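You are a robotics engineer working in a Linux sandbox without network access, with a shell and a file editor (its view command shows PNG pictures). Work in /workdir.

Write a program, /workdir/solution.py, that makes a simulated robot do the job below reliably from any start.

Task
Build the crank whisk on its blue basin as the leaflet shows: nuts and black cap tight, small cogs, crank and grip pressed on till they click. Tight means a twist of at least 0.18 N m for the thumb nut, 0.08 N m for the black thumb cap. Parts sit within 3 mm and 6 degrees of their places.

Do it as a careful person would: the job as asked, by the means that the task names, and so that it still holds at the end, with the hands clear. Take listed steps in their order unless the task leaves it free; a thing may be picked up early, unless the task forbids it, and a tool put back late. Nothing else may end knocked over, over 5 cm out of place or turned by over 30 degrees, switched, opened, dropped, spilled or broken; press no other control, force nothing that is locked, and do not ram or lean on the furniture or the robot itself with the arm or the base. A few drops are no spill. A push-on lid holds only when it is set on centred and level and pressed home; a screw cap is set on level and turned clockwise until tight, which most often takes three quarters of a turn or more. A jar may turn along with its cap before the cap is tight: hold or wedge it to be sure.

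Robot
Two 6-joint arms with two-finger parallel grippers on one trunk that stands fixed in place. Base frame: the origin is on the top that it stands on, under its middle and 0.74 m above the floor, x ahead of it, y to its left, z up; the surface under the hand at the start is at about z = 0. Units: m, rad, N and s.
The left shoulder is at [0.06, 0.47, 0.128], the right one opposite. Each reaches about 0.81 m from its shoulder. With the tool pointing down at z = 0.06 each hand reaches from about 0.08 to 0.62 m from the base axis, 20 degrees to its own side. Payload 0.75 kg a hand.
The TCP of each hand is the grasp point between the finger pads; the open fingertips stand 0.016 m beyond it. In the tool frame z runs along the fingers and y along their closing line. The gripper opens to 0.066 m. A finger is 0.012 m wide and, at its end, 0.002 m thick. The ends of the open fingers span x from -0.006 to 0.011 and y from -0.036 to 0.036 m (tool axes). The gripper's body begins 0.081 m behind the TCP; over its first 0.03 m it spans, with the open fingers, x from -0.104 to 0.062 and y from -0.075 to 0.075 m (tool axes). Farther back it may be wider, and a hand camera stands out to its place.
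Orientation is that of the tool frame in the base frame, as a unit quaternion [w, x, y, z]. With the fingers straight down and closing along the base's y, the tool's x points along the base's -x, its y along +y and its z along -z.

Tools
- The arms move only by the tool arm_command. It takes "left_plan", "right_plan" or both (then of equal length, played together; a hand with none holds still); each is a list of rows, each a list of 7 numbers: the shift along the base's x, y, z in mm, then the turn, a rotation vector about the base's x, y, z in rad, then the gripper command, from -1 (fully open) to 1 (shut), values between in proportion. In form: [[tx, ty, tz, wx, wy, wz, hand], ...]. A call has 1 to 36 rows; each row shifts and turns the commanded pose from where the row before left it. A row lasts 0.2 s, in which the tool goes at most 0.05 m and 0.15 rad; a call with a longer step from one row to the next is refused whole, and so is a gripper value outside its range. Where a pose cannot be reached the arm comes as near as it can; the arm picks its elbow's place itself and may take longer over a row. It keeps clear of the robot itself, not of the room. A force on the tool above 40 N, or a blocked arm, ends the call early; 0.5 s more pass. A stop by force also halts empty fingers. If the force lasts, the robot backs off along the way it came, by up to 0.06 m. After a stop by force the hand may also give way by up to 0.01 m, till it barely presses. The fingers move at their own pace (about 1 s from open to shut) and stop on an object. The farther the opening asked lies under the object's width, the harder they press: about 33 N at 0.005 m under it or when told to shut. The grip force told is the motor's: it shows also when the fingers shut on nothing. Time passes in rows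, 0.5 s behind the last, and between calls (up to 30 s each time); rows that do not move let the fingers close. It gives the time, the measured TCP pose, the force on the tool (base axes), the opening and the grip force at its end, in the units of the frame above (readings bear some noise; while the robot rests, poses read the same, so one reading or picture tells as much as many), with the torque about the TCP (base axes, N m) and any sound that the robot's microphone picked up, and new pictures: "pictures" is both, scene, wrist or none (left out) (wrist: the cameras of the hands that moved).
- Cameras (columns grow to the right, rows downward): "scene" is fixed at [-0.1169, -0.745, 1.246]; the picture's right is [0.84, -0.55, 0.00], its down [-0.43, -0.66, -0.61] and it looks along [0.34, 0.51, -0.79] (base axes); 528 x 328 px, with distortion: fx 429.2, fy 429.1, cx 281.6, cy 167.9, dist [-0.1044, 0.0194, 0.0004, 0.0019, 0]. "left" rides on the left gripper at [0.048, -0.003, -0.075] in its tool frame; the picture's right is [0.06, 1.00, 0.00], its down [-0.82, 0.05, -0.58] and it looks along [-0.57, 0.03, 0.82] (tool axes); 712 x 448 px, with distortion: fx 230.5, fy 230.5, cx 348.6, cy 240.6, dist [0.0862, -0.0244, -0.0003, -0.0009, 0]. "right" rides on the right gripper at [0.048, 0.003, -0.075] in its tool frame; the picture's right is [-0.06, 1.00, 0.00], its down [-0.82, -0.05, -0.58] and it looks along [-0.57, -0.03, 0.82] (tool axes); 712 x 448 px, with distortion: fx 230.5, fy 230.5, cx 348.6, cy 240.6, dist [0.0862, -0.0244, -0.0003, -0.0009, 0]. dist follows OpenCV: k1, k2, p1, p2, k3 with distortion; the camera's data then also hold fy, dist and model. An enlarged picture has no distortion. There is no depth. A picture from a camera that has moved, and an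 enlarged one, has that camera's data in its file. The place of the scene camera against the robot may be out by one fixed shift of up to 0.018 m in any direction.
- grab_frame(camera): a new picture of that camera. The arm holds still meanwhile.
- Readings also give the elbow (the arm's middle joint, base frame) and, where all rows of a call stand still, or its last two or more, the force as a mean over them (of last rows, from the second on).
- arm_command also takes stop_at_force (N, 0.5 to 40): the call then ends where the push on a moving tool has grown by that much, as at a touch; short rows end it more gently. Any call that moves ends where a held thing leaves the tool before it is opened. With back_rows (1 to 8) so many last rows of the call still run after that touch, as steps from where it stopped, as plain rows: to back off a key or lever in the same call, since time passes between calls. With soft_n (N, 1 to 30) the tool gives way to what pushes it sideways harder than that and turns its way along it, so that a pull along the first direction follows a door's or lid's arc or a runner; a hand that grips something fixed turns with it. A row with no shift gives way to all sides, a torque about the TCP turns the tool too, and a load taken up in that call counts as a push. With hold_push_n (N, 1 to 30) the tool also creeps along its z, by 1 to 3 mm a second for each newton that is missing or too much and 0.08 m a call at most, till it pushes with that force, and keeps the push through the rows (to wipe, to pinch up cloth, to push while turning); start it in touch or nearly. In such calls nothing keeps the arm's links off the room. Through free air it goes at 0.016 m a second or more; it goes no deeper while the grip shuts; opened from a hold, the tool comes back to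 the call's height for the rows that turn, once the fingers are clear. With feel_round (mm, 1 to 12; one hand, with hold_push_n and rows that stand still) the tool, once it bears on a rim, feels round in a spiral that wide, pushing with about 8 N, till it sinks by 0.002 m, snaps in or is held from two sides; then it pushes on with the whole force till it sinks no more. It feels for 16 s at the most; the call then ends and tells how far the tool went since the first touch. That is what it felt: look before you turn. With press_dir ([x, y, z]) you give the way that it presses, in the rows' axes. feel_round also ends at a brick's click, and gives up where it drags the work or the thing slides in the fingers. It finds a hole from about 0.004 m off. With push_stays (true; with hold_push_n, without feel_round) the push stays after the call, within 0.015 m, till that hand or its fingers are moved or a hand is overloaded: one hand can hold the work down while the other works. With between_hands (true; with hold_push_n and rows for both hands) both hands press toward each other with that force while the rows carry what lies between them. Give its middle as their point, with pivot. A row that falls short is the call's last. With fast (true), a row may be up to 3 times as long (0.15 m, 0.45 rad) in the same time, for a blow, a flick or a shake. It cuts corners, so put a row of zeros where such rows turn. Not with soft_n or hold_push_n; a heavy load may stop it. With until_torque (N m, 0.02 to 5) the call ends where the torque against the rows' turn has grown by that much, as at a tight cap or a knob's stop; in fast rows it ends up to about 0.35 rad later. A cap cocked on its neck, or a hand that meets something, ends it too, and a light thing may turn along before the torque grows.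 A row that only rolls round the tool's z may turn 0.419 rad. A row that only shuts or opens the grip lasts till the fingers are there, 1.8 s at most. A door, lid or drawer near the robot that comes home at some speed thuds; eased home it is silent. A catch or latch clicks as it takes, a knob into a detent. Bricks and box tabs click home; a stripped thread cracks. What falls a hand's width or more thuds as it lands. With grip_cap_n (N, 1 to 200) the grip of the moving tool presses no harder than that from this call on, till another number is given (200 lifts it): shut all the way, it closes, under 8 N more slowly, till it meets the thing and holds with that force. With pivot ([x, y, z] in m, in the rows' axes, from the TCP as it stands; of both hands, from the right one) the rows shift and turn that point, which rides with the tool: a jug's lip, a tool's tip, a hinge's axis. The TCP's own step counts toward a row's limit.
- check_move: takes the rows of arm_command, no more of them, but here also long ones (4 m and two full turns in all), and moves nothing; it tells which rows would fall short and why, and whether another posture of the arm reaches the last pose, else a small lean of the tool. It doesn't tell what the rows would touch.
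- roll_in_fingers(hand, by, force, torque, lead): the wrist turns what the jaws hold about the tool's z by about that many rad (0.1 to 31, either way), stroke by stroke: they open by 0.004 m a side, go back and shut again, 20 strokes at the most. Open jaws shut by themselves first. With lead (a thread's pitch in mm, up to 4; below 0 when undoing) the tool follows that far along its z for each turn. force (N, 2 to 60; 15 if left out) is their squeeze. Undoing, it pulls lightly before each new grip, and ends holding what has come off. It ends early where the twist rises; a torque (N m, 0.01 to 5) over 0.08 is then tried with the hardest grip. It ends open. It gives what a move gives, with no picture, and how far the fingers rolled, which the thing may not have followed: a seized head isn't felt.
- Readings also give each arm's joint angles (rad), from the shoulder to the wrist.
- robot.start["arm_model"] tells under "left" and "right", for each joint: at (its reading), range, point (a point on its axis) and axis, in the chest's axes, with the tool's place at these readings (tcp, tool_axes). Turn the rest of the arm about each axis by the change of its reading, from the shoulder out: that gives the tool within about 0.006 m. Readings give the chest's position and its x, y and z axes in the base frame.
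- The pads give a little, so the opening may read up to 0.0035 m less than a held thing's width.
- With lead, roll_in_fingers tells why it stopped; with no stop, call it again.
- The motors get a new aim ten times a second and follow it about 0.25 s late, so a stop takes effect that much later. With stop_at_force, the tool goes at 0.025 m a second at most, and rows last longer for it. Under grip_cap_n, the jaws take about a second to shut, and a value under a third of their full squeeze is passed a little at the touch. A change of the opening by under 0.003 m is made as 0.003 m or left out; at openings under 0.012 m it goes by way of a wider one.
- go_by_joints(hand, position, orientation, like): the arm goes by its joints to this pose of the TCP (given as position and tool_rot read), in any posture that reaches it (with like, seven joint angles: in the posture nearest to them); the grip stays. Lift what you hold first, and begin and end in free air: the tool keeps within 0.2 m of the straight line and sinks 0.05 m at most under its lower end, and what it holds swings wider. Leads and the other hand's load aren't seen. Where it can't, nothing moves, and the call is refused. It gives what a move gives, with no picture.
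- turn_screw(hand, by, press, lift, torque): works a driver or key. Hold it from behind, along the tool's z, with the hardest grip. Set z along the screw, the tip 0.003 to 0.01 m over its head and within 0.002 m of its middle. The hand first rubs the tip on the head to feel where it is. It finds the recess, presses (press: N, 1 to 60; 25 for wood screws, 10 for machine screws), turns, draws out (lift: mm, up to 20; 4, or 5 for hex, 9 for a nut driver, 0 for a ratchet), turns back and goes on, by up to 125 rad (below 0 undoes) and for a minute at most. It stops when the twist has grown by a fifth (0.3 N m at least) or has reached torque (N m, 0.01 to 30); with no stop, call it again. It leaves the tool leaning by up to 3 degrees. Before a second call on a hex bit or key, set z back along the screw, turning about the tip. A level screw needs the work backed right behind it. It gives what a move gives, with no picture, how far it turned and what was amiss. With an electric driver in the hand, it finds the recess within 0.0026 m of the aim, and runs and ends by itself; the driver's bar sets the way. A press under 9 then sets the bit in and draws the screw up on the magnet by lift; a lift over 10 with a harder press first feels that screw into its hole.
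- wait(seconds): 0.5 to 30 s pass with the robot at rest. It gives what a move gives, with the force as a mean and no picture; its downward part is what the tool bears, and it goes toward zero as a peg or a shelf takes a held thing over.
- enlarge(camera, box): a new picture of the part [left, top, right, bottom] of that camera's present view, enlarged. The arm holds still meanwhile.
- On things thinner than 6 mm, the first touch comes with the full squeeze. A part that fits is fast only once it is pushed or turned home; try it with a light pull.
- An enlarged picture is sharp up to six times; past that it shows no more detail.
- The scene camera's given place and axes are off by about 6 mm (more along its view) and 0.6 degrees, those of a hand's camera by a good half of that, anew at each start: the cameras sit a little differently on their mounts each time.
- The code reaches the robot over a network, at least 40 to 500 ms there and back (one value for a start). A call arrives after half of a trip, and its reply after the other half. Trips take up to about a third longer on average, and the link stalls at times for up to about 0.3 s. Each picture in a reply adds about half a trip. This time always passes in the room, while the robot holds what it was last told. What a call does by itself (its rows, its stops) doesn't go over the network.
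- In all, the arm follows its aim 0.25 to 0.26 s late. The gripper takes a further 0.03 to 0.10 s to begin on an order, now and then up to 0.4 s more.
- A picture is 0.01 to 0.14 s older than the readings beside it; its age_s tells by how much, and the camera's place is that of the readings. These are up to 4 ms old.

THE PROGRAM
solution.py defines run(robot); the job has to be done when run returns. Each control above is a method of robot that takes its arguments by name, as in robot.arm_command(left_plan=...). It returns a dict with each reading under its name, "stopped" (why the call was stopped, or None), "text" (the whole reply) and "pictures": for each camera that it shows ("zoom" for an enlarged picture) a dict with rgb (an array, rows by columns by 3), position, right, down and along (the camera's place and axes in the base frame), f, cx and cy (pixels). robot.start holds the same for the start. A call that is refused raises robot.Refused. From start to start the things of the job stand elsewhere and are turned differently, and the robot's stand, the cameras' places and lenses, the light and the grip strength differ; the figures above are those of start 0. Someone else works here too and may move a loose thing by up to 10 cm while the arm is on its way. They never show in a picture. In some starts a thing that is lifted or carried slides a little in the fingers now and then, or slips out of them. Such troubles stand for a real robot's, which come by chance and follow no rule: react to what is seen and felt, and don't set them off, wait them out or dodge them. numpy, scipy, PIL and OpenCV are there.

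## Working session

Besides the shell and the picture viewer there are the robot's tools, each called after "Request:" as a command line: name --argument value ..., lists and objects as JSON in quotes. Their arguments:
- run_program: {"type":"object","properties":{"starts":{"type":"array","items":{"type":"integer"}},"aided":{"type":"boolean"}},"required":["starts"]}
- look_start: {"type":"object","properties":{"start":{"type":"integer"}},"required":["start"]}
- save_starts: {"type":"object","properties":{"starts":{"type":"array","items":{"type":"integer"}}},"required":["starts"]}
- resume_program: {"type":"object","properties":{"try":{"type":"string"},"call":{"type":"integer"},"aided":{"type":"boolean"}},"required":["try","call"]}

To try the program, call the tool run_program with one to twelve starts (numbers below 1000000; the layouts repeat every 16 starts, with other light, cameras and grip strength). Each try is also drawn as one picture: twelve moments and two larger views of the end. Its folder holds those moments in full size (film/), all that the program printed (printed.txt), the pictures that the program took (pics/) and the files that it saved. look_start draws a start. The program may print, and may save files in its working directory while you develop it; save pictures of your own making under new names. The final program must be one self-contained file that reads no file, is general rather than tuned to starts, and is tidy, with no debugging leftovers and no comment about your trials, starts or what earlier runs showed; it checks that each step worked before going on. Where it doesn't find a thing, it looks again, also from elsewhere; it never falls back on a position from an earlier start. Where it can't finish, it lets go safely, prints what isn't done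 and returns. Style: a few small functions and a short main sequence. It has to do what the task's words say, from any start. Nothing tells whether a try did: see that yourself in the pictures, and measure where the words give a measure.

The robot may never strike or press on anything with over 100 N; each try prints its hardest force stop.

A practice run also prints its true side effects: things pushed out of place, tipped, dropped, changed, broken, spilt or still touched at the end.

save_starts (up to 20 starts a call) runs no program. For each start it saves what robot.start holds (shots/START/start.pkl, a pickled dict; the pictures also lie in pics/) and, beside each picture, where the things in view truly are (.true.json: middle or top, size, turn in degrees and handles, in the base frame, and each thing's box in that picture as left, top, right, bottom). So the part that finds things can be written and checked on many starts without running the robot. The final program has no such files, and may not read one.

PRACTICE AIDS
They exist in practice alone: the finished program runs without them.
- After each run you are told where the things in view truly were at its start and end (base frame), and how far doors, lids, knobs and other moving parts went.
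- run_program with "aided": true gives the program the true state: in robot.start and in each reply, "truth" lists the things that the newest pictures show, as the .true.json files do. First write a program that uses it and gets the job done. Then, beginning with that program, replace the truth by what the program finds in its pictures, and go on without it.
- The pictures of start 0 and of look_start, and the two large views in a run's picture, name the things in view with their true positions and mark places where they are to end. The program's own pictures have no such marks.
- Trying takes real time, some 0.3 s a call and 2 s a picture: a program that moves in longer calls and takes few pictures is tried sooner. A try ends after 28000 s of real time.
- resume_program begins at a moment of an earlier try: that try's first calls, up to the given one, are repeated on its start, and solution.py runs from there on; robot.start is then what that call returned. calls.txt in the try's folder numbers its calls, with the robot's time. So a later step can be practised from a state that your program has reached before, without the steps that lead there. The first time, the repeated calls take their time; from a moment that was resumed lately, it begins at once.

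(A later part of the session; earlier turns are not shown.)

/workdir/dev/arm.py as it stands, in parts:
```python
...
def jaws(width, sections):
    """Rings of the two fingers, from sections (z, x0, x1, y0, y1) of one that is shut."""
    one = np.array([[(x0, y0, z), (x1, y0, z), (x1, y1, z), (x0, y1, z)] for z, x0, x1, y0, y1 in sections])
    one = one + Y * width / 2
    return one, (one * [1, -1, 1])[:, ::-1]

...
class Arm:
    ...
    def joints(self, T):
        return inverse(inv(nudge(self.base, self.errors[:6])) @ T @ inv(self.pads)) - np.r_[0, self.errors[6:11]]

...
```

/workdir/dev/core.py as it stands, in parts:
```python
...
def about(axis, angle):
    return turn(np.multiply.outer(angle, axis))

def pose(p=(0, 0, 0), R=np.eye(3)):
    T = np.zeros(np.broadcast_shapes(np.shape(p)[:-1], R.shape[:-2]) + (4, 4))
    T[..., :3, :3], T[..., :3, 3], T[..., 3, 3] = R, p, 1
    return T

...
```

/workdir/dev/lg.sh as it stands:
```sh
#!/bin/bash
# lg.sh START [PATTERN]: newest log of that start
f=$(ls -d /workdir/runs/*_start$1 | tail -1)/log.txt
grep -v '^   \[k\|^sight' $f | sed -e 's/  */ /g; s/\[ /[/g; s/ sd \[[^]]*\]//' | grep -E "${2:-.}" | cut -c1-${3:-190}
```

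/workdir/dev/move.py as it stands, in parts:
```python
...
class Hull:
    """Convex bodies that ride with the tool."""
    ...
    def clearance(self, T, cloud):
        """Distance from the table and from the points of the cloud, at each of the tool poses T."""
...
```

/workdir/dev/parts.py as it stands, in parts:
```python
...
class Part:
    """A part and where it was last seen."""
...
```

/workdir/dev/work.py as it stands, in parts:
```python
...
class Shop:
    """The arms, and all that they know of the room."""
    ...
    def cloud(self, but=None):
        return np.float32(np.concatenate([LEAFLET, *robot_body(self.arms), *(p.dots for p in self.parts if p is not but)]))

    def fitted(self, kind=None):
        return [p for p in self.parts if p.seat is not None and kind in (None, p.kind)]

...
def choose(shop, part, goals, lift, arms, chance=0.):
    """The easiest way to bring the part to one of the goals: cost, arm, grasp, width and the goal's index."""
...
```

```bash
cd /workdir && cat dev/act.py dev/dbg.py
```

```text
from work import *  # DEV

# ---------------------------------------------------------------- fine moves

SHOULDER, WRIST, ROLL = np.eye(6)[1], np.eye(6)[3:], np.eye(6)[5]

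def lever(arm):
    return norm((arm.tool()[:3, 3] - arm.base[:3, 3])[:2])

def aim(arm, held, goal, above, tolerance, span=10):
    """Stand so that a dip of the shoulder brings the pose `held`, which rides with the tool, down to the goal.

    The big joints stick and jump by millimetres, so the wrist makes up for what they leave."""
    def miss(q):
        return gap(arm.tool(q) @ held, goal)[..., [0, 1, 2, 5]] * [1, 1, 1, span]

    ideal, free = arm.joints(goal @ inv(held)) - SHOULDER * above / lever(arm), np.r_[[SHOULDER], WRIST]
    for k in range(8):
        rough = abs(ideal - arm.q) > [2.5 / lever(arm), (1.8 + above / 8) / lever(arm), .01, 9, 9, 9]
        q = np.where(rough, ideal, arm.q)
        dipped = q.copy()
        for _ in range(3):
            J = (miss(dipped + 1e-4 * free) - miss(dipped)).T * 1e4
            dipped -= np.linalg.solve(J.T @ J + 25 * np.eye(4), J.T @ miss(dipped)) @ free
        left = norm(miss(np.r_[q[0], dipped[1], arm.q[2:]])[[0, 1, 3]])
        if not rough.any() and left < tolerance * (1 + k / 8):
            break
        arm.follow([np.r_[q[:3], dipped[3:]]], .3)
    log('    aim', k, rough[:3] * 1, left, 'above', miss(arm.q)[2])  # DEV

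def dip(arm, by):
    """Lower the tool by the shoulder alone."""
    arm.follow([arm.q + SHOULDER * by / lever(arm)], .1)

def wiggle(arm, held, goal, radius, span):
    """Circle the held part about the goal's axis by the wrist alone, so that the arm keeps bearing down."""
    def miss(q):
        return gap(arm.tool(q) @ held, goal)[..., [0, 1, 5]] * [1, 1, span]

    J = (miss(arm.q + 1e-4 * WRIST) - miss(arm.q)).T * 1e4
    t = np.linspace(0, 4 * np.pi, 17)
    circle = radius * np.c_[np.cos(t), np.sin(t), np.sin(1.5 * t) * .7] * (t < t[-1])[:, None]
    path = arm.q + np.linalg.solve(J.T @ J + 25 * np.eye(3), J.T @ (circle - np.clip(miss(arm.q), -2, 2)).T).T @ WRIST
    arm.follow(path, .12)

# ---------------------------------------------------------------- taking and setting on

def take(shop, arm, part, G, width):
    """Grasp the part and lift it. Gives its pose in the hand."""
    come_to(shop, arm, part, G, width)
    held = inv(arm.tool()) @ part.T
    arm.set_jaws(0)
    log('  width', arm.width, arm.reply[arm.side + '_grasp_force'], 'held0', held[:3, 3])  # DEV
    arm.slide(raised(arm.tool(), 30), .4)
    if abs(arm.width - width + 2) > 5:
        raise Failed(f'the {part.kind.name} is not in the hand')
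    return in_hand(shop, arm, part, held, 4)

def come_to(shop, arm, part, G, width):
    """Bring the open jaws round the part."""
    for other in shop.arms:
        if other is not arm:
            rest(shop, other)
    opening = min(width + 2 * ROOM, OPEN)
    arm.grip = 1 - 2 * opening / OPEN
    travel(arm, part.T @ G @ pose(Z * -40), shop.cloud(), hand(opening))
    part.T, score = observe(shop, arm, part, 6)
    if score < SEEN:
        raise Failed(f'the {part.kind.name} is not where it was')
    arm.slide(part.T @ G @ pose(Z * -22))
    part.T, score = observe(shop, arm, part, 2)
    arm.slide(raised(part.T @ G, 2), .3)
    aim(arm, pose(PAD), part.T @ G @ pose(PAD), 0, 1.3, part.kind.radius / 2)

def in_hand(shop, arm, part, held, reach):
    part.T = arm.tool() @ held
    part.T, score = observe(shop, arm, part, reach)
    held = inv(arm.tool()) @ part.T
    log('  held', held[:3, 3], held[:3, 2], 'width', arm.width)  # DEV
    if score < SEEN or arm.width < 3:
        raise Failed(f'the {part.kind.name} has slipped')
    return held

def find_base(shop, arm, base, reach):
    """Look at the part that the next one goes on; the whole whisk has moved as that one has."""
    T, score = observe(shop, arm, base, reach, .006)
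    if score > SEEN:
        shift = pose(T[:3, 3], about(Z, gap(T, base.T)[5]) @ base.T[:3, :3]) @ inv(base.T)
        for part in shop.fitted():
            part.T = shift @ part.T

def let_go(arm, width):
    arm.set_jaws(max(width + 8, 15))
    arm.relax()
    arm.slide(arm.tool() @ pose(Z * -35), .4)

def rest(shop, arm):
    if norm(arm.q - PARKED) > .2:
        travel(arm, arm.tool(PARKED), shop.cloud())

def lower(arm, held, goal, kind, span):
    """Let the part down over its pin, with a wiggle wherever it catches. Tells whether it came to rest in its place."""
    def height():
        return (arm.tool() @ held)[2, 3] - goal[2, 3]

    caught = 0
    dip(arm, height() - kind.narrow + 3)
    while caught < 4 and height() > kind.rest + 1.5:
        before, step = height(), np.clip(height() - kind.rest + 1, 4, 4 if height() > kind.narrow - 3 or caught else 12)
        if height() > kind.narrow - 3 or caught:
            dip(arm, step)
        else:
            arm.slide(raised(arm.tool(), -step), .2)
        if height() > max(before - step / 3, kind.rest + 1.5):
            caught += 1
            wiggle(arm, held, goal, .6 + .5 * caught, span)
        if height() < before - 3:
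            caught = 0
        log('  lower', caught, gap(arm.tool() @ held, goal) * [1, 1, 1, 57, 57, 57], 'lead', ((arm.order - arm.q) * 1000).round())  # DEV
    return height() < kind.rest + 2.5

def set_on(shop, arm, part, held, base, seat):
    """Bring the held part over its seat on the base and let it down there."""
    kind, span = part.kind, part.kind.radius * (len(part.kind.ways) <= 2) + 10
    travel(arm, raised(base.T @ seat, kind.clear) @ inv(held), shop.cloud(part), hand(arm.width, apply(held, kind.dots)))
    for attempt in range(4):
        held = in_hand(shop, arm, part, held, 3)
        find_base(shop, arm, base, 6)
        arm.slide(raised(base.T @ seat, kind.narrow + 8) @ inv(held), .3)
        held = in_hand(shop, arm, part, held, 1.5)
        find_base(shop, arm, base, 2)
        aim(arm, held, raised(base.T @ seat, kind.narrow), 5, .7, span)
        if lower(arm, held, base.T @ seat, kind, span):
            return in_hand(shop, arm, part, held, 3)
        arm.relax()
        arm.slide(raised(arm.tool(), kind.narrow + 10 - (arm.tool() @ held - base.T @ seat)[2, 3]), .3)
    raise Failed(f'the {kind.name} does not go on')

def press(arm):
    arm.stay(10, hold_push_n=28, press_dir=[0, 0, -1])

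# ---------------------------------------------------------------- screwing

def strokes(shop, part):
    """The arm that can turn the part best, and the tool's poses over one stroke, in a frame at the part's foot."""
    (point, width, _), options = part.kind.holds[0], []
    for arm in shop.arms:
        for lean in np.radians([0, 6, 9, 12, 15, 18, 22]):
            swings = np.linspace(2.5, -2.5, 41)
            G = pose(point, about(Z, arm.heading(part.middle) + swings) @ about(Y, -lean) @ DOWN) @ pose(Z * -PAD[2])
            T = pose(part.T[:3, 3]) @ G
            good = (arm.slack(T) > .2) & (hand(width + 8).clearance(T, shop.cloud(part)) > 1)
            reach = int(np.cumprod(good[20:] & good[20::-1]).sum())
            options.append((reach - 12 * lean, arm, G[21 - reach:20 + reach]))
    return max(options, key=lambda option: option[0])[1:]

def tighten(shop, part):
    """Turn the part clockwise, stroke by stroke, till it holds well over its torque."""
    arm, G = strokes(shop, part)
    kind, width, base = part.kind, part.kind.holds[0][1], shop.fitted(part.kind.on)[0]
    log('TIGHTEN', arm.side, len(G), G[0, :3, 2])  # DEV
    come_to(shop, arm, part, inv(part.T) @ pose(part.T[:3, 3]) @ G[0], width)
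    for stroke in range(40):
        aim(arm, pose(Z * PAD[2]), pose(part.T[:3, 3]) @ G[0] @ pose(Z * PAD[2]), 0, .8, 1)
        arm.relax()
        arm.set_jaws(0)
        path = arm.joints(pose(part.T[:3, 3]) @ G)
        path = arm.q + (path - path[0]) * (ROLL if G[0, 2, 2] < -.9999 else 1)
        stopped = not arm.follow(path, .35 if G[0, 2, 2] < -.9999 else .8, until_torque=kind.torque + .03)
        log('  stroke', stroke, arm.q[5], arm.width, (arm.q - path[-1]) * 1000, arm.reply[arm.side + '_wrist_torque'])  # DEV
        if stopped:
            arm.relax()
            for _ in range(12):
                axis = pose(part.T[:3, 3], about(Z, -.025)) @ pose(-part.T[:3, 3])
                arm.follow([arm.q + ROLL * .025], .2)
                log('    twist', arm.q[5], (arm.order - arm.q)[5], arm.reply[arm.side + '_wrist_torque'])  # DEV
                if arm.reply[arm.side + '_wrist_torque'][2] > kind.torque + .25:
                    break
        arm.set_jaws(width + 10)
        arm.relax()
        arm.follow(path[:np.argmin(norm(path - arm.q, axis=1)) + 1][::-1])
        part.T, score = observe(shop, arm, part, 4)
        find_base(shop, arm, base, 4)
        log('  NUT', gap(part.T, base.T @ part.seat)[:5] * [1, 1, 1, 57, 57], 'basin', gap(shop.basin.T, pose(Z * 12))[[0, 1, 5]] * [1, 1, 57])  # DEV
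        if stopped:
            break
    let_go(arm, width)

def mount(shop, part, seat):
    kind = part.kind
    base = shop.fitted(kind.on)[0]
    seats = seat @ pose(R=about(Z, kind.ways))
    cost, arm, G, width, k = choose(shop, part, base.T @ seats, kind.clear, shop.arms)
    log('MOUNT', kind.name, cost, arm and arm.side, G[:3, 2], arm.joints(base.T @ seats[k] @ G))  # DEV
    held = take(shop, arm, part, G, width)
    turned = seats[k] @ pose(R=about(Z, gap(G @ held, pose())[5] * (len(kind.ways) > 2)))
    held = set_on(shop, arm, part, held, base, turned)
    log('  on', gap(part.T, base.T @ turned) * [1, 1, 1, 57, 57, 57])  # DEV
    if kind.clicks:
        press(arm)
        held = in_hand(shop, arm, part, held, 3)  # DEV
        log('  pressed', gap(part.T, base.T @ turned) * [1, 1, 1, 57, 57, 57], arm.reply[arm.side + '_force'])  # DEV
    let_go(arm, width)
    part.T, score = observe(shop, arm, part, 4)
    find_base(shop, arm, base, 4)
    part.seat = seat
    log('  seated', gap(part.T, base.T @ turned) * [1, 1, 1, 57, 57, 57])  # DEV
import numpy as np, cv2, pickle, os
np.set_printoptions(precision=2, suppress=True, linewidth=220)
STATE = dict(n=0, robot=None, quiet=False)
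def log(*a):
    if STATE['quiet']: return
    with open('log.txt', 'a') as f: print(*[round(x, 3) if isinstance(x, (float, np.floating)) else x for x in a], file=f)
def overlay(v, items):
    im = v.rgb.copy()
    for it, c in zip(items, [(0, 255, 0), (255, 0, 255), (0, 255, 255), (255, 255, 0)] * 9):
        P, D = v.edges(it[0], it[1], most=1500)
        u = np.round(v.pixels(P)).astype(int)
        im[u[:, 1], u[:, 0]] = c
    return im
def keep(v, items, tag):
    if STATE['quiet']: return
    STATE['n'] += 1
    os.makedirs('k', exist_ok=True)
    cv2.imwrite(f"k/{STATE['n']:04d}_{tag}.jpg", overlay(v, items)[:, :, ::-1], [cv2.IMWRITE_JPEG_QUALITY, 90])
    log(f"   [k{STATE['n']}]")
def pack(v, **k):
    return dict(png=cv2.imencode('.png', v.rgb)[1], f=v.f, centre=v.centre, T=v.T, q=getattr(v, 'q', None), tool=v.screens[0][1] if v.screens else None, **k)
NAMES = {'whisk bridge': 'bridge', 'wire beater': 'beater', 'splash guard': 'guard', 'drive cog': 'drive', 'cog housing': 'housing', 'small cog': 'cog', 'thumb nut': 'nut', 'crank arm': 'crank', 'black thumb cap': 'cap', 'crank grip': 'grip'}
def truths(robot):
    """name, centre in the room's frame, record"""
    T = robot.start['truth']; b = [t for t in T if 'basin' in t['name']][0]
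    a = np.radians(b['yaw'] + 90); R = np.array([[np.cos(a), np.sin(a), 0], [-np.sin(a), np.cos(a), 0], [0, 0, 1]])
    return [(NAMES[t['name']], R @ (np.array(t['centre']) - np.array(b['centre']) * [1, 1, 0]) * 1000, t) for t in T if t['name'] in NAMES]
def extra(r):
    import re
    return ' | '.join(l for l in r['text'].split('\n') if not re.match(r'(left_|right_|chest |t: |(left|right) joints allow|truth|stops so far[^|]*N$|$)', l))[:500]
def room_frame(truth):
    b = [t for t in truth if 'basin' in t['name']][0]
    a = np.radians(b['yaw'] + 90); T = np.eye(4)
    T[:3, :3] = [[np.cos(a), -np.sin(a), 0], [np.sin(a), np.cos(a), 0], [0, 0, 1]]; T[:2, 3] = np.array(b['centre'][:2]) * 1000
    return T
KNAME = {'bridge': 'whisk bridge', 'beater': 'wire beater', 'guard': 'splash guard', 'drive cog': 'drive cog', 'housing': 'cog housing', 'small cog': 'small cog', 'thumb nut': 'thumb nut', 'crank': 'crank arm', 'thumb cap': 'black thumb cap', 'grip': 'crank grip', 'basin': 'eared whisking basin'}
def truth_of(arm, kind, T):
    tr = STATE.get('truth')
    if not tr or 'room' not in STATE: return ''
    c = T[:3, :3] @ kind.middle + T[:3, 3]; Ri = np.linalg.inv(STATE['room'])
    C = [(Ri[:3, :3] @ (np.array(t['centre']) * 1000) + Ri[:3, 3], t) for t in tr if t['name'] == KNAME[kind.name]]
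    if not C: return ''
    p, t = min(C, key=lambda e: np.linalg.norm(e[0] - c))
    return f"| err {c - p} tilt {np.degrees(np.arccos(np.clip(T[2, 2], -1, 1))):.1f}/{t['tilt']} yaw {t['yaw']}"
class Spy:
    """counts calls, keeps the newest truth"""
    def __init__(self, robot, n=0):
        self.r, self.start, self.Refused, self.n, self.t = robot, robot.start, robot.Refused, n, robot.start.get('t', 0)
    def __getattr__(self, name):
        f = getattr(self.r, name)
        def call(**k):
            self.n += 1
            r = f(**k)
            self.t = r.get('t', self.t)
            if r.get('truth'): STATE['truth'] = r['truth']
            return r
        return call
def checkpoint(shop, tag):
    spy = shop.arms[0].robot
    r = spy.wait(seconds=.5)
    keepers = [(a.robot, a.reply) for a in shop.arms]
    for a in shop.arms: a.robot, a.reply = None, None
    os.makedirs('ck', exist_ok=True)
    pickle.dump(dict(arms=[a.__dict__ for a in shop.arms], parts=[(p.kind.name, {k: v for k, v in p.__dict__.items() if k != 'kind'}) for p in shop.parts], room=STATE.get('room'), n=spy.n),
                open(f"ck/{r['t']:.1f}_{r['left_position'][0]:.3f}.pkl", 'wb'))
    for a, k in zip(shop.arms, keepers): a.robot, a.reply = k
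    log(f'== CK {tag} call {spy.n} t {r["t"]}')
def restore(robot, Shop, Arm, Part, kinds):
    import glob
    s = robot.start
    if s.get('t', 0) < 1: return None
    st = os.getcwd().split('_')[-1]
    fs = sorted(glob.glob(f"/workdir/runs/*_{st}/ck/*.pkl"), key=lambda f: (abs(float(os.path.basename(f).split('_')[0]) - s['t']), -os.path.getmtime(f)))
    d = pickle.load(open(fs[0], 'rb')); log('restored', fs[0], s['t'])
    shop = Shop.__new__(Shop); shop.arms = []; spy = Spy(robot, d['n'])
    for ad in d['arms']:
        a = Arm.__new__(Arm); a.__dict__.update(ad); a.robot = spy; a.read(s); shop.arms.append(a)
        a.clicked = False
        if 'sure' not in ad: a.order, a.sure = a.q, False
    shop.parts = []
    for n, pd in d['parts']:
        p = Part.__new__(Part); p.__dict__.update(pd); p.kind = {k.name: k for k in kinds}[n]; shop.parts.append(p)
    shop.basin = shop.parts[0]
    if d['room'] is not None: STATE['room'] = d['room']
    return shop
```

```bash
cd /workdir && dev/lg.sh 0 'MOUNT|aim|lower|relax|held|see|CK|>>|on |seated' 200 | awk '/MOUNT thumb nut/{c++} c>=1' | head -90
```

```text
MOUNT thumb nut 0.239 left [0. 0. -1.] [-0.95 0.38 1.36 0.06 1.35 0.38]
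 see thumb nut 0.82 at [-78.4 168.64 12.45] moved [-0.4 -0.36 0.2 -0.17 -0.15 -10.2 ] | err [-0.42 -0.34 0.2 ] tilt 0.2/0 yaw -70.0
 see thumb nut 0.83 at [-78.98 169. 12.78] moved [-0.58 0.37 0.33 0.01 0.02 -0.03] | err [-1. 0.03 0.53] tilt 0.2/0 yaw -70.0
 aim 0 [0 0 0] 1.187 above 0.429
 width 26.8 33.3 held0 [3.77 -0.21 21.93]
 see thumb nut 0.82 at [-75.76 167.72 43.7 ] moved [0.75 -0.39 1.16 0.03 0.08 0.05] | err [-0.74 -0.28 0.45] tilt 0.1/0 yaw -70.0
 held [2.09 0.82 21.04] [0. -0. -1.] width 26.8
 see thumb nut 0.69 at [0.16 95.57 145.44] moved [-1.33 1.5 0.01 3.55 1.64 0.08] | err [-0.13 0.17 0.18] tilt 3.7/4 yaw -80.0
 held [2.79 0.7 20.84] [-0.07 0.01 -1. ] width 26.8
 see bridge 0.62 at [1.31 -1.32 106.33] moved [0.21 0.35 -1.96 0.41 0.25 0.15] | err [-2.09 -0.16 -0.74] tilt 3.7/0 yaw -90.0
 see thumb nut 0.68 at [2.3 94.72 135.69] moved [-1.27 0.76 0.14 -0.33 0.65 -0.03] | err [-1.18 -0.17 0.43] tilt 3.7/7 yaw -81.0
 held [2.8 0.59 20.8 ] [-0.06 0.02 -1. ] width 26.8
 see bridge 0.59 at [1.18 -1.62 106.12] moved [-0.13 -0.3 -0.22 0.39 0.18 0.03] | err [-2.26 -0.45 -0.96] tilt 3.8/0 yaw -90.0
 aim 6 [0 0 0] 0.659 above 1.814
 lower 0 [0.65 0.55 9.73 0.54 -0.22 -0.29] lead [-1. -2. -5. -1. 5. -5.]
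 lower 0 [1.09 -0.15 6.4 0.09 0.14 -0.17] lead [-6. -2. -1. 5. 6. -12.]
 see thumb nut 0.6 at [-1.25 97.87 123.9 ] moved [-2.77 2.52 2.53 4.02 4.35 4.12] | err [-1.16 0.38 0.64] tilt 3.6/0 yaw -96.0
 held [4.58 0.12 18.29] [-0.16 0.07 -0.99] width 25.4
 on [-1.68 2.38 8.93 4.1 4.5 3.95]
 relax [0. -18. 0. 0. -6. 0.] 
 see thumb nut 0.85 at [-0.77 96.83 123.1 ] moved [0.49 -1.04 -0.81 -3.53 -0.82 -0.1 ] | err [-0.79 -0.17 -0.15] tilt 0.2/0 yaw -96.0
 see bridge 0.53 at [1.55 -1.25 106.71] moved [0.37 0.37 0.59 0.16 0.41 0.57] | err [-2.75 0.04 -0.36] tilt 3.6/0 yaw -89.0
 seated [-0.6 0.99 7.53 0.53 3.8 3.17]
== CK done thumb nut call 220 t 250.5
MOUNT thumb nut 3.248 left [-0.13 -0.48 -0.87] [-1.04 0.67 0.98 -0.23 1.01 -2.5 ]
 see thumb nut 0.79 at [-130.23 166.15 12.25] moved [-0.23 1.15 -0. 0.64 -1.89 9.19] | err [-0.47 1.04 -0.01] tilt 2.0/0 yaw -175.0
 see thumb nut 0.82 at [-130.44 166.04 12.21] moved [-0.21 -0.11 -0.03 0.72 -0.35 20.02] | err [-0.66 0.75 -0.04] tilt 2.7/0 yaw -175.0
 aim 7 [0 0 0] 5.498 above -1.36
 width 25.2 33.1 held0 [-1.41 6.58 19.61]
 see thumb nut 0.93 at [-138.44 162.35 38.9 ] moved [-5.77 -2.24 1.44 -2.13 -1.47 12.23] | err [-0.88 0.24 0.64] tilt 3.4/3 yaw 177.0
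 held [-1.43 0.9 17.84] [0.53 -0.01 -0.85] width 25.2
 see thumb nut 0.93 at [-0.73 -97.42 143. ] moved [0.77 1.98 -0.92 -1.08 -0.21 19.8 ] | err [2.68 1.59 0.73] tilt 4.4/5 yaw -22.0
 held [-1.59 0.78 17.86] [0.53 -0.01 -0.85] width 25.2
 see bridge 0.19 at [1.84 4.53 104.44] moved [0.29 5.78 -2.27 0.45 -0.1 -6.14] | err [-27.75 1.92 -2.65] tilt 4.1/0 yaw -99.0
 see thumb nut 0.93 at [5.25 -95.87 142.86] moved [1.03 1.52 -0.04 -0.46 0.44 -0.04] | err [2.71 0.25 0.59] tilt 4.0/4 yaw -41.0
 held [-1.49 0.84 17.94] [0.52 -0.01 -0.85] width 25.2
 see bridge 0.2 at [1.77 2.3 106.93] moved [0.22 3.55 0.21 0.02 -0. -0.17] | err [-27.8 -0.31 -0.16] tilt 4.0/0 yaw -99.0
 aim 4 [0 0 0] 0.977 above 2.575
 lower 0 [1.73 0.83 13.41 -0.45 0.22 0.16] lead [-2. -9. -18. 1. 4. -8.]
 lower 0 [1.66 1.3 11.57 -0.16 0.38 0.03] lead [-2. -7. -14. 1. -2. -9.]
 lower 0 [1.93 0.71 9.46 -0.06 0.49 0.16] lead [-2. -6. -11. 1. -1. -6.]
 lower 1 [0.46 0.4 9.49 -0.09 0.78 0.24] lead [-1. -4. 2. 2. -1. -4.]
 lower 2 [-0.67 -2.09 9.27 -0.45 0.97 -0.22] lead [0. -7. 16. 8. -4. -5.]
 lower 0 [-2.05 -3.27 0.2 0.32 1.15 0.05] lead [5. -13. 13. 10. 9. 2.]
 see thumb nut 0.88 at [1.33 -99.42 118.32] moved [1.5 1.98 0.32 4.04 -1.85 0.32] | err [2.7 0.07 0.03] tilt 6.0/6 yaw -41.0
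 held [-1.89 0.78 17.16] [0.59 0. -0.81] width 25.0
 on [-0.55 -1.29 0.52 4.36 -0.7 0.41]
 relax [-0.6 -19.15 -3.2 0.81 -2.25 -2.41] 
 see thumb nut 0.86 at [-0.62 -98.35 117.48] moved [-1.96 1.06 -0.85 -3.49 4.69 -0.36] | err [2.38 0.61 0.23] tilt 0.3/0 yaw -42.0
 see bridge 0.2 at [0.54 3.93 106.56] moved [-1. 5.18 -0.16 -0. 0. 0.58] | err [-27.02 -0.69 -0.53] tilt 4.0/0 yaw -99.0
 seated [-2.5 -0.22 -0.33 0.88 3.99 -0.11]
== CK done thumb nut call 270 t 344.7
 see thumb nut 0.13 at [-0.64 96.27 118.11] moved [0.13 -0.57 -4.99 0.32 0.39 -2.62] | err [-39.61 -3.78 -5.14] tilt 0.4/0 yaw -105.0
```

```bash
cd /workdir && dev/lg.sh 27 'MOUNT|aim|lower|relax|held|see|CK|>>|on |seated' 200 | awk '/MOUNT bridge/{c++} c>=1' | head -70
```

```text
MOUNT bridge 0.46 left [0.13 -0.22 -0.97] [-1.04 0.48 1.14 -0.02 1.2 -0. ]
 see bridge 0.7 at [-9.69 300.38 24.96] moved [0.31 0.38 0.96 0.19 0.03 -0.04] | err [0.32 0.26 0.96] tilt 0.2/0 yaw -90.0
 see bridge 0.63 at [-9.71 300.69 25.47] moved [-0.02 0.31 0.51 0.17 0.06 0.11] | err [0.35 0.46 1.47] tilt 0.4/0 yaw -90.0
 aim 1 [0 0 0] 0.515 above -1.942
 width 9.2 33.1 held0 [11.51 -0.06 47.98]
 see bridge 0.73 at [-11.17 300.08 58.31] moved [-1.29 0.14 0.55 -0.44 -0.15 -0.12] | err [0.51 1.07 2.31] tilt 0.5/0 yaw -90.0
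 held [13.76 -0. 47.6 ] [-0.24 0. -0.97] width 9.2
 see bridge 0.7 at [2.15 -2.63 148.24] moved [0.1 -1.84 0.83 -0.09 0.06 0.06] | err [0.26 0.23 1.24] tilt 0.3/0 yaw -89.0
 held [13.85 -0.03 47.6 ] [-0.25 0. -0.97] width 9.2
 see basin 0.78 at [0.81 -0.37 11.86] moved [0.49 -0.41 -0.16 -0. -0.17 -0. ] | err [0.63 -0.37 -0.24] tilt 0.2/0 yaw -90.0
 see bridge 0.6 at [1.69 3.08 140.97] moved [0.52 1.74 -0.69 0.68 -1.82 0.1 ] | err [-0.67 2.69 -0.06] tilt 2.2/0 yaw -90.0
 held [17.27 2.04 47.78] [-0.24 -0.03 -0.97] width 9.2
 see basin 0.79 at [0.63 -0.56 11.87] moved [-0.18 -0.19 0.02 -0.05 -0.2 0.41] | err [0.42 -0.51 -0.23] tilt 0.2/0 yaw -90.0
 aim 7 [0 0 0] 0.748 above 2.279
 lower 1 [-0.51 -0.03 27.54 -0.15 -0.26 0.62] lead [-2. 4. 4. -0. 4. 1.]
 lower 2 [-0.34 -0.52 27.62 -0.08 -0.49 -0.18] lead [-1. 9. 7. 0. 4. -1.]
 lower 3 [-0.98 -0.85 27.32 -0.13 -0.33 -0.2 ] lead [-1. 15. 7. -3. 7. -4.]
 lower 4 [0.51 -1.23 26.7 -0.1 -0.74 -0.15] lead [-0. 21. 6. -3. 13. -3.]
 relax [-0.02 -18.73 1.31 -1.21 -0.45 -0.02] 
 see bridge 0.62 at [0.8 -1.87 136.97] moved [-0.26 -1.17 1.34 0.8 -0.27 -1.07] | err [-1.73 3.34 -0.04] tilt 1.5/2 yaw -90.0
 held [17.82 2.21 46.46] [-0.26 -0.04 -0.97] width 9.2
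 see basin 0.81 at [0.36 -0.41 11.48] moved [-0.27 0.15 -0.4 0.02 -0.18 -0.31] | err [0.18 -0.43 -0.62] tilt 0.2/0 yaw -90.0
 see bridge 0.59 at [1.04 -1.4 136.47] moved [0.18 -2.02 0.37 -0.37 0.33 0.15] | err [-1.4 3.46 0.47] tilt 0.9/3 yaw -89.0
 held [17.74 2.11 46.12] [-0.26 -0.03 -0.97] width 9.2
 see basin 0.82 at [0.38 -0.32 11.56] moved [0.01 0.09 0.08 0.01 -0.15 -0.74] | err [0.22 -0.32 -0.54] tilt 0.1/0 yaw -90.0
 aim 3 [0 0 0] 0.686 above 7.316
 lower 1 [0.44 -2.03 28.61 0.06 -0.49 0.05] lead [1. 0. -5. -0. 8. 2.]
 lower 2 [0.93 -2.07 28.3 0.1 -0.67 -0.24] lead [1. 7. -5. 2. 14. -2.]
 lower 3 [-0.37 -1.35 28.13 0.44 -0.33 -0.2 ] lead [2. 11. 0. -3. 10. -3.]
 lower 4 [-0. -1.55 27.65 0.55 -0.39 -0.28] lead [2. 15. 4. 0. 12. -6.]
 relax [-0.25 -16.56 -3.32 -1.83 2.14 4.21] 
 see bridge 0.59 at [0.58 -2.8 136.2 ] moved [0.19 -1.97 0.75 -0.15 -0.9 -1.64] | err [-1.2 3.64 0.19] tilt 1.5/2 yaw -92.0
 held [17.73 2.41 45.58] [-0.25 -0.05 -0.97] width 9.2
 see basin 0.81 at [0.13 -0.36 11.44] moved [-0.25 -0.04 -0.11 0.01 -0.15 0.2 ] | err [-0.03 -0.37 -0.66] tilt 0.2/0 yaw -90.0
 see bridge 0.6 at [-0.5 -0.71 137.73] moved [0.02 -2.11 0.34 -0.24 -0.07 0.11] | err [-2.1 4.04 0.73] tilt 0.7/4 yaw -90.0
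 held [17.71 2.43 45.52] [-0.25 -0.05 -0.97] width 9.2
 see basin 0.82 at [0.56 -0.55 11.91] moved [0.43 -0.19 0.47 -0.01 -0.17 0.26] | err [0.38 -0.54 -0.19] tilt 0.2/0 yaw -90.0
 aim 5 [0 0 0] 0.934 above 7.252
 lower 1 [1.12 -1.04 28.07 -0.35 0.43 -0.21] lead [-1. -3. 2. 5. 1. -7.]
 lower 2 [0.96 -1.16 27.89 -0.25 0.39 -0.04] lead [1. 2. 4. 0. 6. 2.]
 lower 3 [0.85 -0.36 27.46 -0.04 0.52 -0.2 ] lead [-0. 8. 5. 2. 7. -2.]
 lower 4 [0.35 -0.7 27.1 -0.08 0.95 -0.1 ] lead [-2. 11. 10. -2. 2. -3.]
 relax [0.54 -19.55 3.92 -3.67 -7.38 5.52] 
 see bridge 0.55 at [0.17 -2.96 136.17] moved [-0.09 -2.05 1.07 0.14 0.26 -0.93] | err [-1.78 3.67 0.15] tilt 1.7/5 yaw -91.0
 held [17.78 2.24 44.6 ] [-0.26 -0.05 -0.97] width 9.2
 see basin 0.83 at [0.26 -0.57 11.43] moved [-0.3 -0.03 -0.49 -0.01 -0.12 -0.26] | err [0.14 -0.57 -0.67] tilt 0.1/0 yaw -90.0
 see bridge 0.56 at [1.1 -0.28 137.91] moved [0.11 -1.61 0.19 -0.33 -0.11 -0.16] | err [-1.9 3.45 -0.09] tilt 0.4/3 yaw -90.0
 held [17.92 2.34 44.8 ] [-0.25 -0.05 -0.97] width 9.2
 see basin 0.81 at [0.3 -0.43 11.94] moved [0.03 0.14 0.51 0. -0.16 0.18] | err [0.13 -0.44 -0.16] tilt 0.2/0 yaw -90.0
 aim 7 [0 0 0] 1.595 above 4.874
 lower 1 [0.35 -1.38 27.95 0.04 -0.24 -0.23] lead [1. -3. 1. 3. 6. -9.]
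 lower 2 [0.58 -0.2 27.64 0.28 -0.2 0.36] lead [1. 4. 0. 2. 8. 1.]
 lower 3 [-0.09 -0.89 27.44 0.22 0.05 -0.46] lead [-0. 8. 5. 1. 6. -8.]
 lower 4 [0.4 -1.18 27.05 0.36 -0.16 -0.32] lead [2. 12. 7. -1. 8. -3.]
 relax [0.17 -17.2 -0.33 -1.82 -4.63 4.85] 
```

```bash
cd /workdir && grep -n 'MOUNT bridge' -A 22 runs/021_start27/log.txt | grep -o '\[k[0-9]*\]' | tr '\n' ' '; echo; grep -n 'MOUNT thumb nut' -A 14 runs/021_start0/log.txt | grep -o '\[k[0-9]*\]\|MOUNT.*' | tr '\n' ' '; ls runs/021_start27/k | tail -30 | tr '\n' ' '; cat dev/mont.py; dev/lg.sh 27 'MOUNT|aim|lower|see|on |seated' 200 | awk '/MOUNT bridge/{c++} c<1' | tail -42
```

```text
[k49] [k50] [k51] [k52] [k53] [k54] [k55] 
MOUNT thumb nut 0.239 left [ 0.  0. -1.] [-0.95  0.38  1.36  0.06  1.35  0.38] [k59] [k60] [k61] [k62] MOUNT thumb nut 3.248 left [-0.13 -0.48 -0.87] [-1.04  0.67  0.98 -0.23  1.01 -2.5 ] [k69] [k70] [k71] [k72] 0038_basin.jpg 0039_beater.jpg 0040_beater.jpg 0041_beater.jpg 0042_beater.jpg 0043_basin.jpg 0044_beater.jpg 0045_basin.jpg 0046_beater.jpg 0047_beater.jpg 0048_basin.jpg 0049_bridge.jpg 0050_bridge.jpg 0051_bridge.jpg 0052_bridge.jpg 0053_basin.jpg 0054_bridge.jpg 0055_basin.jpg 0056_bridge.jpg 0057_basin.jpg 0058_bridge.jpg 0059_basin.jpg 0060_bridge.jpg 0061_basin.jpg 0062_bridge.jpg 0063_basin.jpg 0064_bridge.jpg 0065_basin.jpg 0066_bridge.jpg 0067_basin.jpg import sys,glob
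from PIL import Image,ImageDraw
def mont(fs,cols=3,w=534,out='/tmp/m.png',flip=True,label=True):
    ims=[Image.open(f).convert('RGB') if isinstance(f,str) else Image.fromarray(f) for f in fs]
    h=int(w*ims[0].height/ims[0].width)
    W=Image.new('RGB',(w*cols,h*((len(ims)+cols-1)//cols)))
    for i,im in enumerate(ims):
        if flip: im=im.rotate(180)
        im=im.resize((w,h),Image.LANCZOS)
        if label: ImageDraw.Draw(im).text((3,3),fs[i].split('/')[-1] if isinstance(fs[i],str) else str(i),fill=(255,255,0))
        W.paste(im,((i%cols)*w,(i//cols)*h))
    W.save(out)
if __name__=='__main__':
    mont(sys.argv[4:],int(sys.argv[1]),int(sys.argv[2]),flip=sys.argv[3]=='1')
MOUNT beater 0.201 left [-0.11 -0.07 -0.99] [-1. 0.49 1.24 -0.03 1.22 0.04]
 see beater 0.64 at [163.96 133.2 13.32] moved [0.96 0.2 1.32 0.08 0.08 44.53] | err [1.06 0.16 1.32] tilt 0.1/0 yaw 120.0
 see beater 0.62 at [164. 133.77 12.86] moved [0.04 0.56 -0.46 -0.09 0.07 0.04] | err [1.17 0.81 0.86] tilt 0.2/0 yaw 120.0
 aim 1 [0 0 0] 0.49 above -3.366
 see beater 0.69 at [164.66 133.84 45.77] moved [1.81 -0.79 2.17 -0.93 -0.52 0.14] | err [1.48 0.6 0.76] tilt 0.8/1 yaw 120.0
 see beater 0.58 at [-0.84 32.49 124.38] moved [0.12 -2.04 -0.12 -0.16 -0.16 0.09] | err [0.02 -0.39 0.38] tilt 0.2/0 yaw 45.0
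 see basin 0.64 at [0.53 -0.25 11.67] moved [0.53 -0.25 -0.33 -0.01 -0.15 0.04] | err [0.38 -0.24 -0.43] tilt 0.1/0 yaw -90.0
 see beater 0.44 at [0.01 34.39 52.24] moved [0.19 -2.45 0.17 -0.22 -0.06 0.1 ] | err [0.07 0.16 0.24] tilt 0.3/0 yaw 45.0
 see basin 0.6 at [-0. -0.23 11.27] moved [-0.53 0.02 -0.4 -0.04 0.01 -0.01] | err [0. -0.18 -0.83] tilt 0.0/0 yaw -90.0
 aim 3 [0 0 0] 0.661 above 5.93
 lower 0 [-0.69 2.4 16.62 0.15 0.44 0.38] lead [1. -7. -9. -4. 3. 2.]
 lower 0 [0.83 0.5 6.79 -0.01 0.41 0.35] lead [-0. -12. 6. -3. -5. 0.]
 lower 0 [0.77 0.09 1.16 -0.16 0.37 0.32] lead [-0. -9. 8. -1. -7. -0.]
 see beater 0.53 at [0.3 33.87 24.52] moved [-0.45 0.01 0.09 1.56 0.32 -0.85] | err [-0.03 -0.52 0.5 ] tilt 1.6/1 yaw 45.0
 on [0.32 0.09 1.25 1.4 0.69 -0.53]
 see beater 0.49 at [0.4 34.26 24.83] moved [0.1 0.4 0.32 -1.31 -0.6 -0.06] | err [0.49 0.17 0.83] tilt 0.1/0 yaw 45.0
 see basin 0.61 at [0.33 -0.07 11.67] moved [0.33 0.16 0.4 -0.05 0.03 -0.02] | err [0.36 -0.02 -0.43] tilt 0.1/0 yaw -90.0
 seated [0.08 0.33 1.17 0.1 0.08 -0.57]
MOUNT beater 0.993 left [-0.1 0.37 -0.92] [-1.07 0.52 1.24 -0.01 0.94 -0.03]
 see beater 0.69 at [74.81 278.94 13.46] moved [0.81 0.94 1.46 0.08 0.07 -0.43] | err [0.88 0.86 1.46] tilt 0.1/0 yaw -122.0
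 see beater 0.7 at [74.83 279.01 13.15] moved [0.02 0.07 -0.32 -0.01 -0.01 -0.04] | err [0.89 0.94 1.15] tilt 0.1/0 yaw -122.0
 aim 0 [0 0 0] 0.564 above 2.494
 see beater 0.72 at [74.47 278.07 44.84] moved [0.74 -0.88 1.93 -0.63 -0.33 -0.51] | err [1.46 0.66 1.84] tilt 0.6/1 yaw -123.0
 see beater 0.7 at [2.55 -36.7 120.21] moved [0.23 -1.74 0.53 -0.14 -0.15 0.16] | err [0.63 -0. 1.21] tilt 0.3/0 yaw -166.0
 see basin 0.7 at [0.51 -0.34 11.99] moved [0.18 -0.27 0.32 0.05 -0.08 -0.17] | err [0.42 -0.39 -0.11] tilt 0.1/0 yaw -90.0
 see beater 0.52 at [-0.1 -32.31 53.01] moved [0.34 -1.85 0.23 -0.09 -0.05 0.11] | err [0.04 -0.17 1.01] tilt 0.2/0 yaw -166.0
 see basin 0.68 at [0.35 0.07 11.93] moved [-0.15 0.41 -0.05 -0. -0.05 -0.9 ] | err [0.3 0.08 -0.17] tilt 0.1/0 yaw -90.0
 aim 3 [0 0 0] 0.467 above 3.98
 lower 0 [-0.32 0.28 15.8 -0.08 0.49 0.16] lead [-4. -3. -7. 1. 0. -8.]
 lower 0 [-0.28 -0.07 4.02 -0.03 0.62 0.27] lead [-4. -6. -1. 2. -5. -7.]
 lower 0 [0.42 -0.93 0.28 -0.24 0.49 0.25] lead [-4. -5. -0. 2. -3. -7.]
 see beater 0.58 at [-0.21 -34.28 25.1 ] moved [-0.35 0.56 0.89 1.43 0.15 0.4 ] | err [0.41 -0.44 1.08] tilt 1.3/1 yaw -166.0
 on [0.07 -0.36 1.16 1.18 0.63 0.65]
 see beater 0.54 at [-0.19 -33.87 25.39] moved [0.02 0.41 0.3 -1.21 -0.62 0.16] | err [-0.18 0.16 1.39] tilt 0.0/0 yaw -166.0
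 see basin 0.64 at [0.32 0.03 12.02] moved [-0.04 -0.04 0.08 -0.08 -0.07 1.46] | err [0.24 0.11 -0.08] tilt 0.1/0 yaw -90.0
 seated [-0.74 0.09 1.38 -0.03 0.02 -0.64]
```

```bash
cd /workdir && python dev/mont.py 2 760 1 runs/021_start27/k/005{2,4,6}_bridge.jpg runs/021_start27/k/0053_basin.jpg && cp /tmp/m.png /tmp/m1.png && python dev/mont.py 3 520 1 runs/021_start0/k/00{68,69,70,71,72,73}* && cp /tmp/m.png /tmp/m2.png
```

```text
(no output)
```

View /tmp/m1.png

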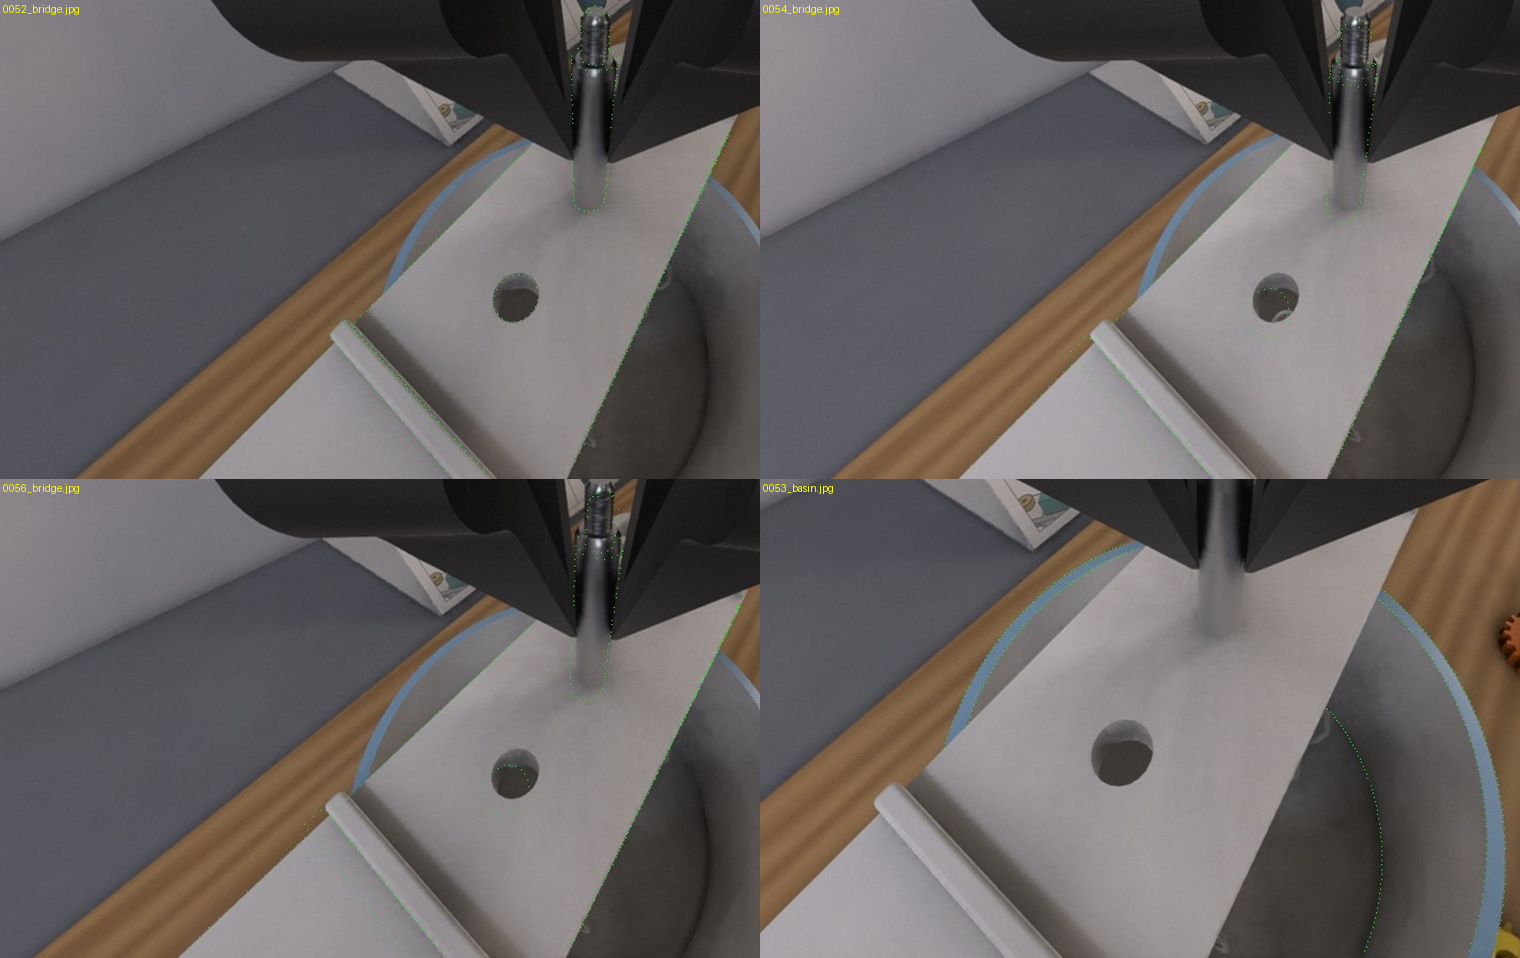

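View /tmp/m2.png

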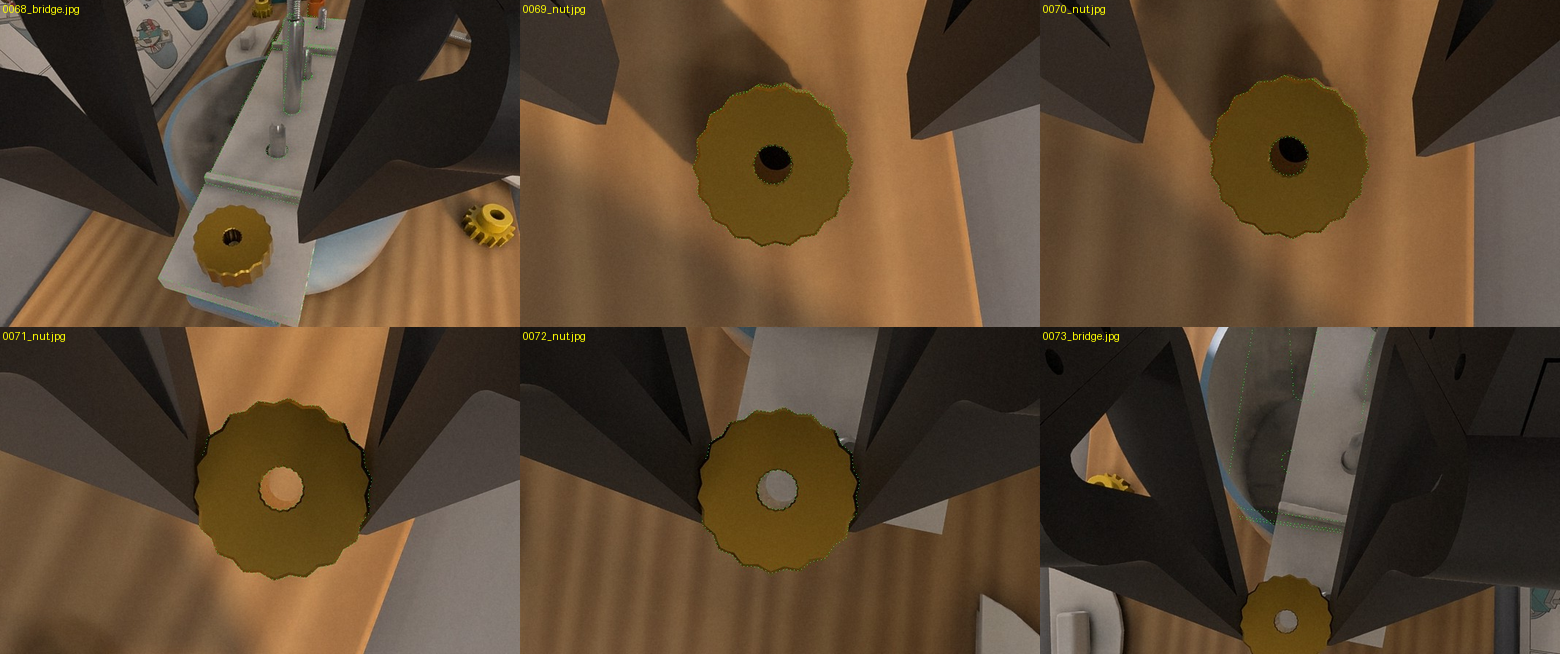

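```bash
cd /workdir && ls runs/021_start0 runs/021_start0/film; grep -n 'call 220' -A 22 runs/021_start0/log.txt | grep -v 'see\|\[k' | cut -c1-200; sed -n '215,240p' runs/021_start0/calls.txt | cut -c1-200
```

```text
runs/021_start0:
calls.txt
ck
film
film.png
k
log.txt
pics
printed.txt
solution.py

runs/021_start0/film:
00_0s.png
01_19s.png
02_43s.png
03_65s.png
04_89s.png
05_106s.png
06_131s.png
07_155s.png
08_196s.png
09_230s.png
10_296s.png
11_348s.png
216:== CK done thumb nut call 220 t 250.5
217-MOUNT thumb nut 3.248 left [-0.13 -0.48 -0.87] [-1.04  0.67  0.98 -0.23  1.01 -2.5 ]
218-  travel [-134.8   137.76   65.67] spare 5.0 top 190.667
223-    aim 7 [0 0 0] 5.498 above -1.36
224-  width 25.2 33.1 held0 [-1.41  6.58 19.61]
227-  held [-1.43  0.9  17.84] [ 0.53 -0.01 -0.85] width 25.2
228-  travel [  1.38 -89.78 161.65] spare 0.573 top 179.808
231-  held [-1.59  0.78 17.86] [ 0.53 -0.01 -0.85] width 25.2
236-  held [-1.49  0.84 17.94] [ 0.52 -0.01 -0.85] width 25.2
215 247.0 s arm_command
216 247.8 s go_by_joints
217 249.0 s arm_command
218 249.1 s enlarge
219 249.3 s enlarge
220 250.5 s wait
221 253.0 s arm_command
222 254.6 s arm_command
223 254.7 s enlarge
224 256.0 s arm_command
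225 256.1 s enlarge
226 258.6 s arm_command
227 259.6 s arm_command
228 260.6 s arm_command
229 261.8 s arm_command
230 262.8 s arm_command
231 263.6 s arm_command
232 264.4 s arm_command
233 265.2 s arm_command
234 266.0 s arm_command
235 267.2 s arm_command
236 268.4 s arm_command
237 268.5 s enlarge
238 274.6 s arm_command
239 275.4 s arm_command
240 275.5 s enlarge
```

```bash
cd /workdir && cat > /tmp/t1.py <<'E'
import sys; sys.path.insert(0,'/workdir/dev')
from aided import *
import glob
STATE['quiet']=True
def load(f):
    d=pickle.load(open(f,'rb')); shop=Shop.__new__(Shop); shop.arms=[]
    for ad in d['arms']:
        a=Arm.__new__(Arm); a.__dict__.update(ad); shop.arms.append(a)
    shop.parts=[]
    for n,pd in d['parts']:
        p=Part.__new__(Part); p.__dict__.update(pd); p.kind={k.name:k for k in [BASIN]+STEPS}[n]; shop.parts.append(p)
    shop.basin=shop.parts[0]
    return shop
if __name__=='__main__':
    shop=load(glob.glob('/workdir/runs/021_start0/ck/250.5*')[0])
    part=[p for p in shop.parts if p.kind is NUT and p.seat is None][0]
    base=shop.fitted(BRIDGE)[0]
    seats=NUT.seats[1]@pose(R=about(Z,NUT.ways))
    cost,arm,G,width,k=choose(shop,part,base.T@seats,NUT.clear,shop.arms)
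    T=part.T@G; print(cost,arm.side,T, arm.joints(T), arm.base[:3,3])
    for b in HAND_BODY+list(jaws(42,FINGER)):
        print(Hull(b).clearance(T[None],np.float32(shop.basin.dots)), Hull(b).clearance(T[None],shop.cloud(part)))
    for p in shop.parts: print(p.kind.name,p.T[:3,3])
E
OMP_NUM_THREADS=1 python /tmp/t1.py
```

```text
3.2476655797690017 left [[   0.15    0.98    0.09 -131.33]
 [   0.85   -0.17    0.49  157.45]
 [   0.5     0.     -0.87   31.03]
 [   0.      0.      0.      1.  ]] [-1.25  0.46  1.72  0.25  1.44  0.43] [-297.94  458.17  128.  ]
[10.28] [10.28]
[25.] [25.]
[25.] [25.]
[25.] [25.]
[4.21] [4.21]
[4.21] [4.21]
basin [ 1.41 -0.97 10.31]
bridge [  1.55  -1.25 106.71]
beater [ 0.59 33.23 23.85]
beater [  1.79 -34.83  23.36]
guard [  58.2  -224.94   13.57]
guard [-200.88 -131.29   12.03]
drive cog [  39. -298.   12.]
housing [ 114.  -434.    12.1]
small cog [-141.  -21.   12.]
thumb nut [ -0.77  96.83 123.1 ]
small cog [ 125. -334.   12.]
thumb nut [-130.    165.     12.25]
crank [ -99.53 -313.42   12.59]
thumb cap [-109.   236.    12.8]
grip [ -31.32 -394.12   22.44]
```

```bash
cd /workdir && python dev/mont.py 2 760 0 runs/021_start0/film/09_230s.png runs/021_start0/film/10_296s.png
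```

```text
(no output)
```

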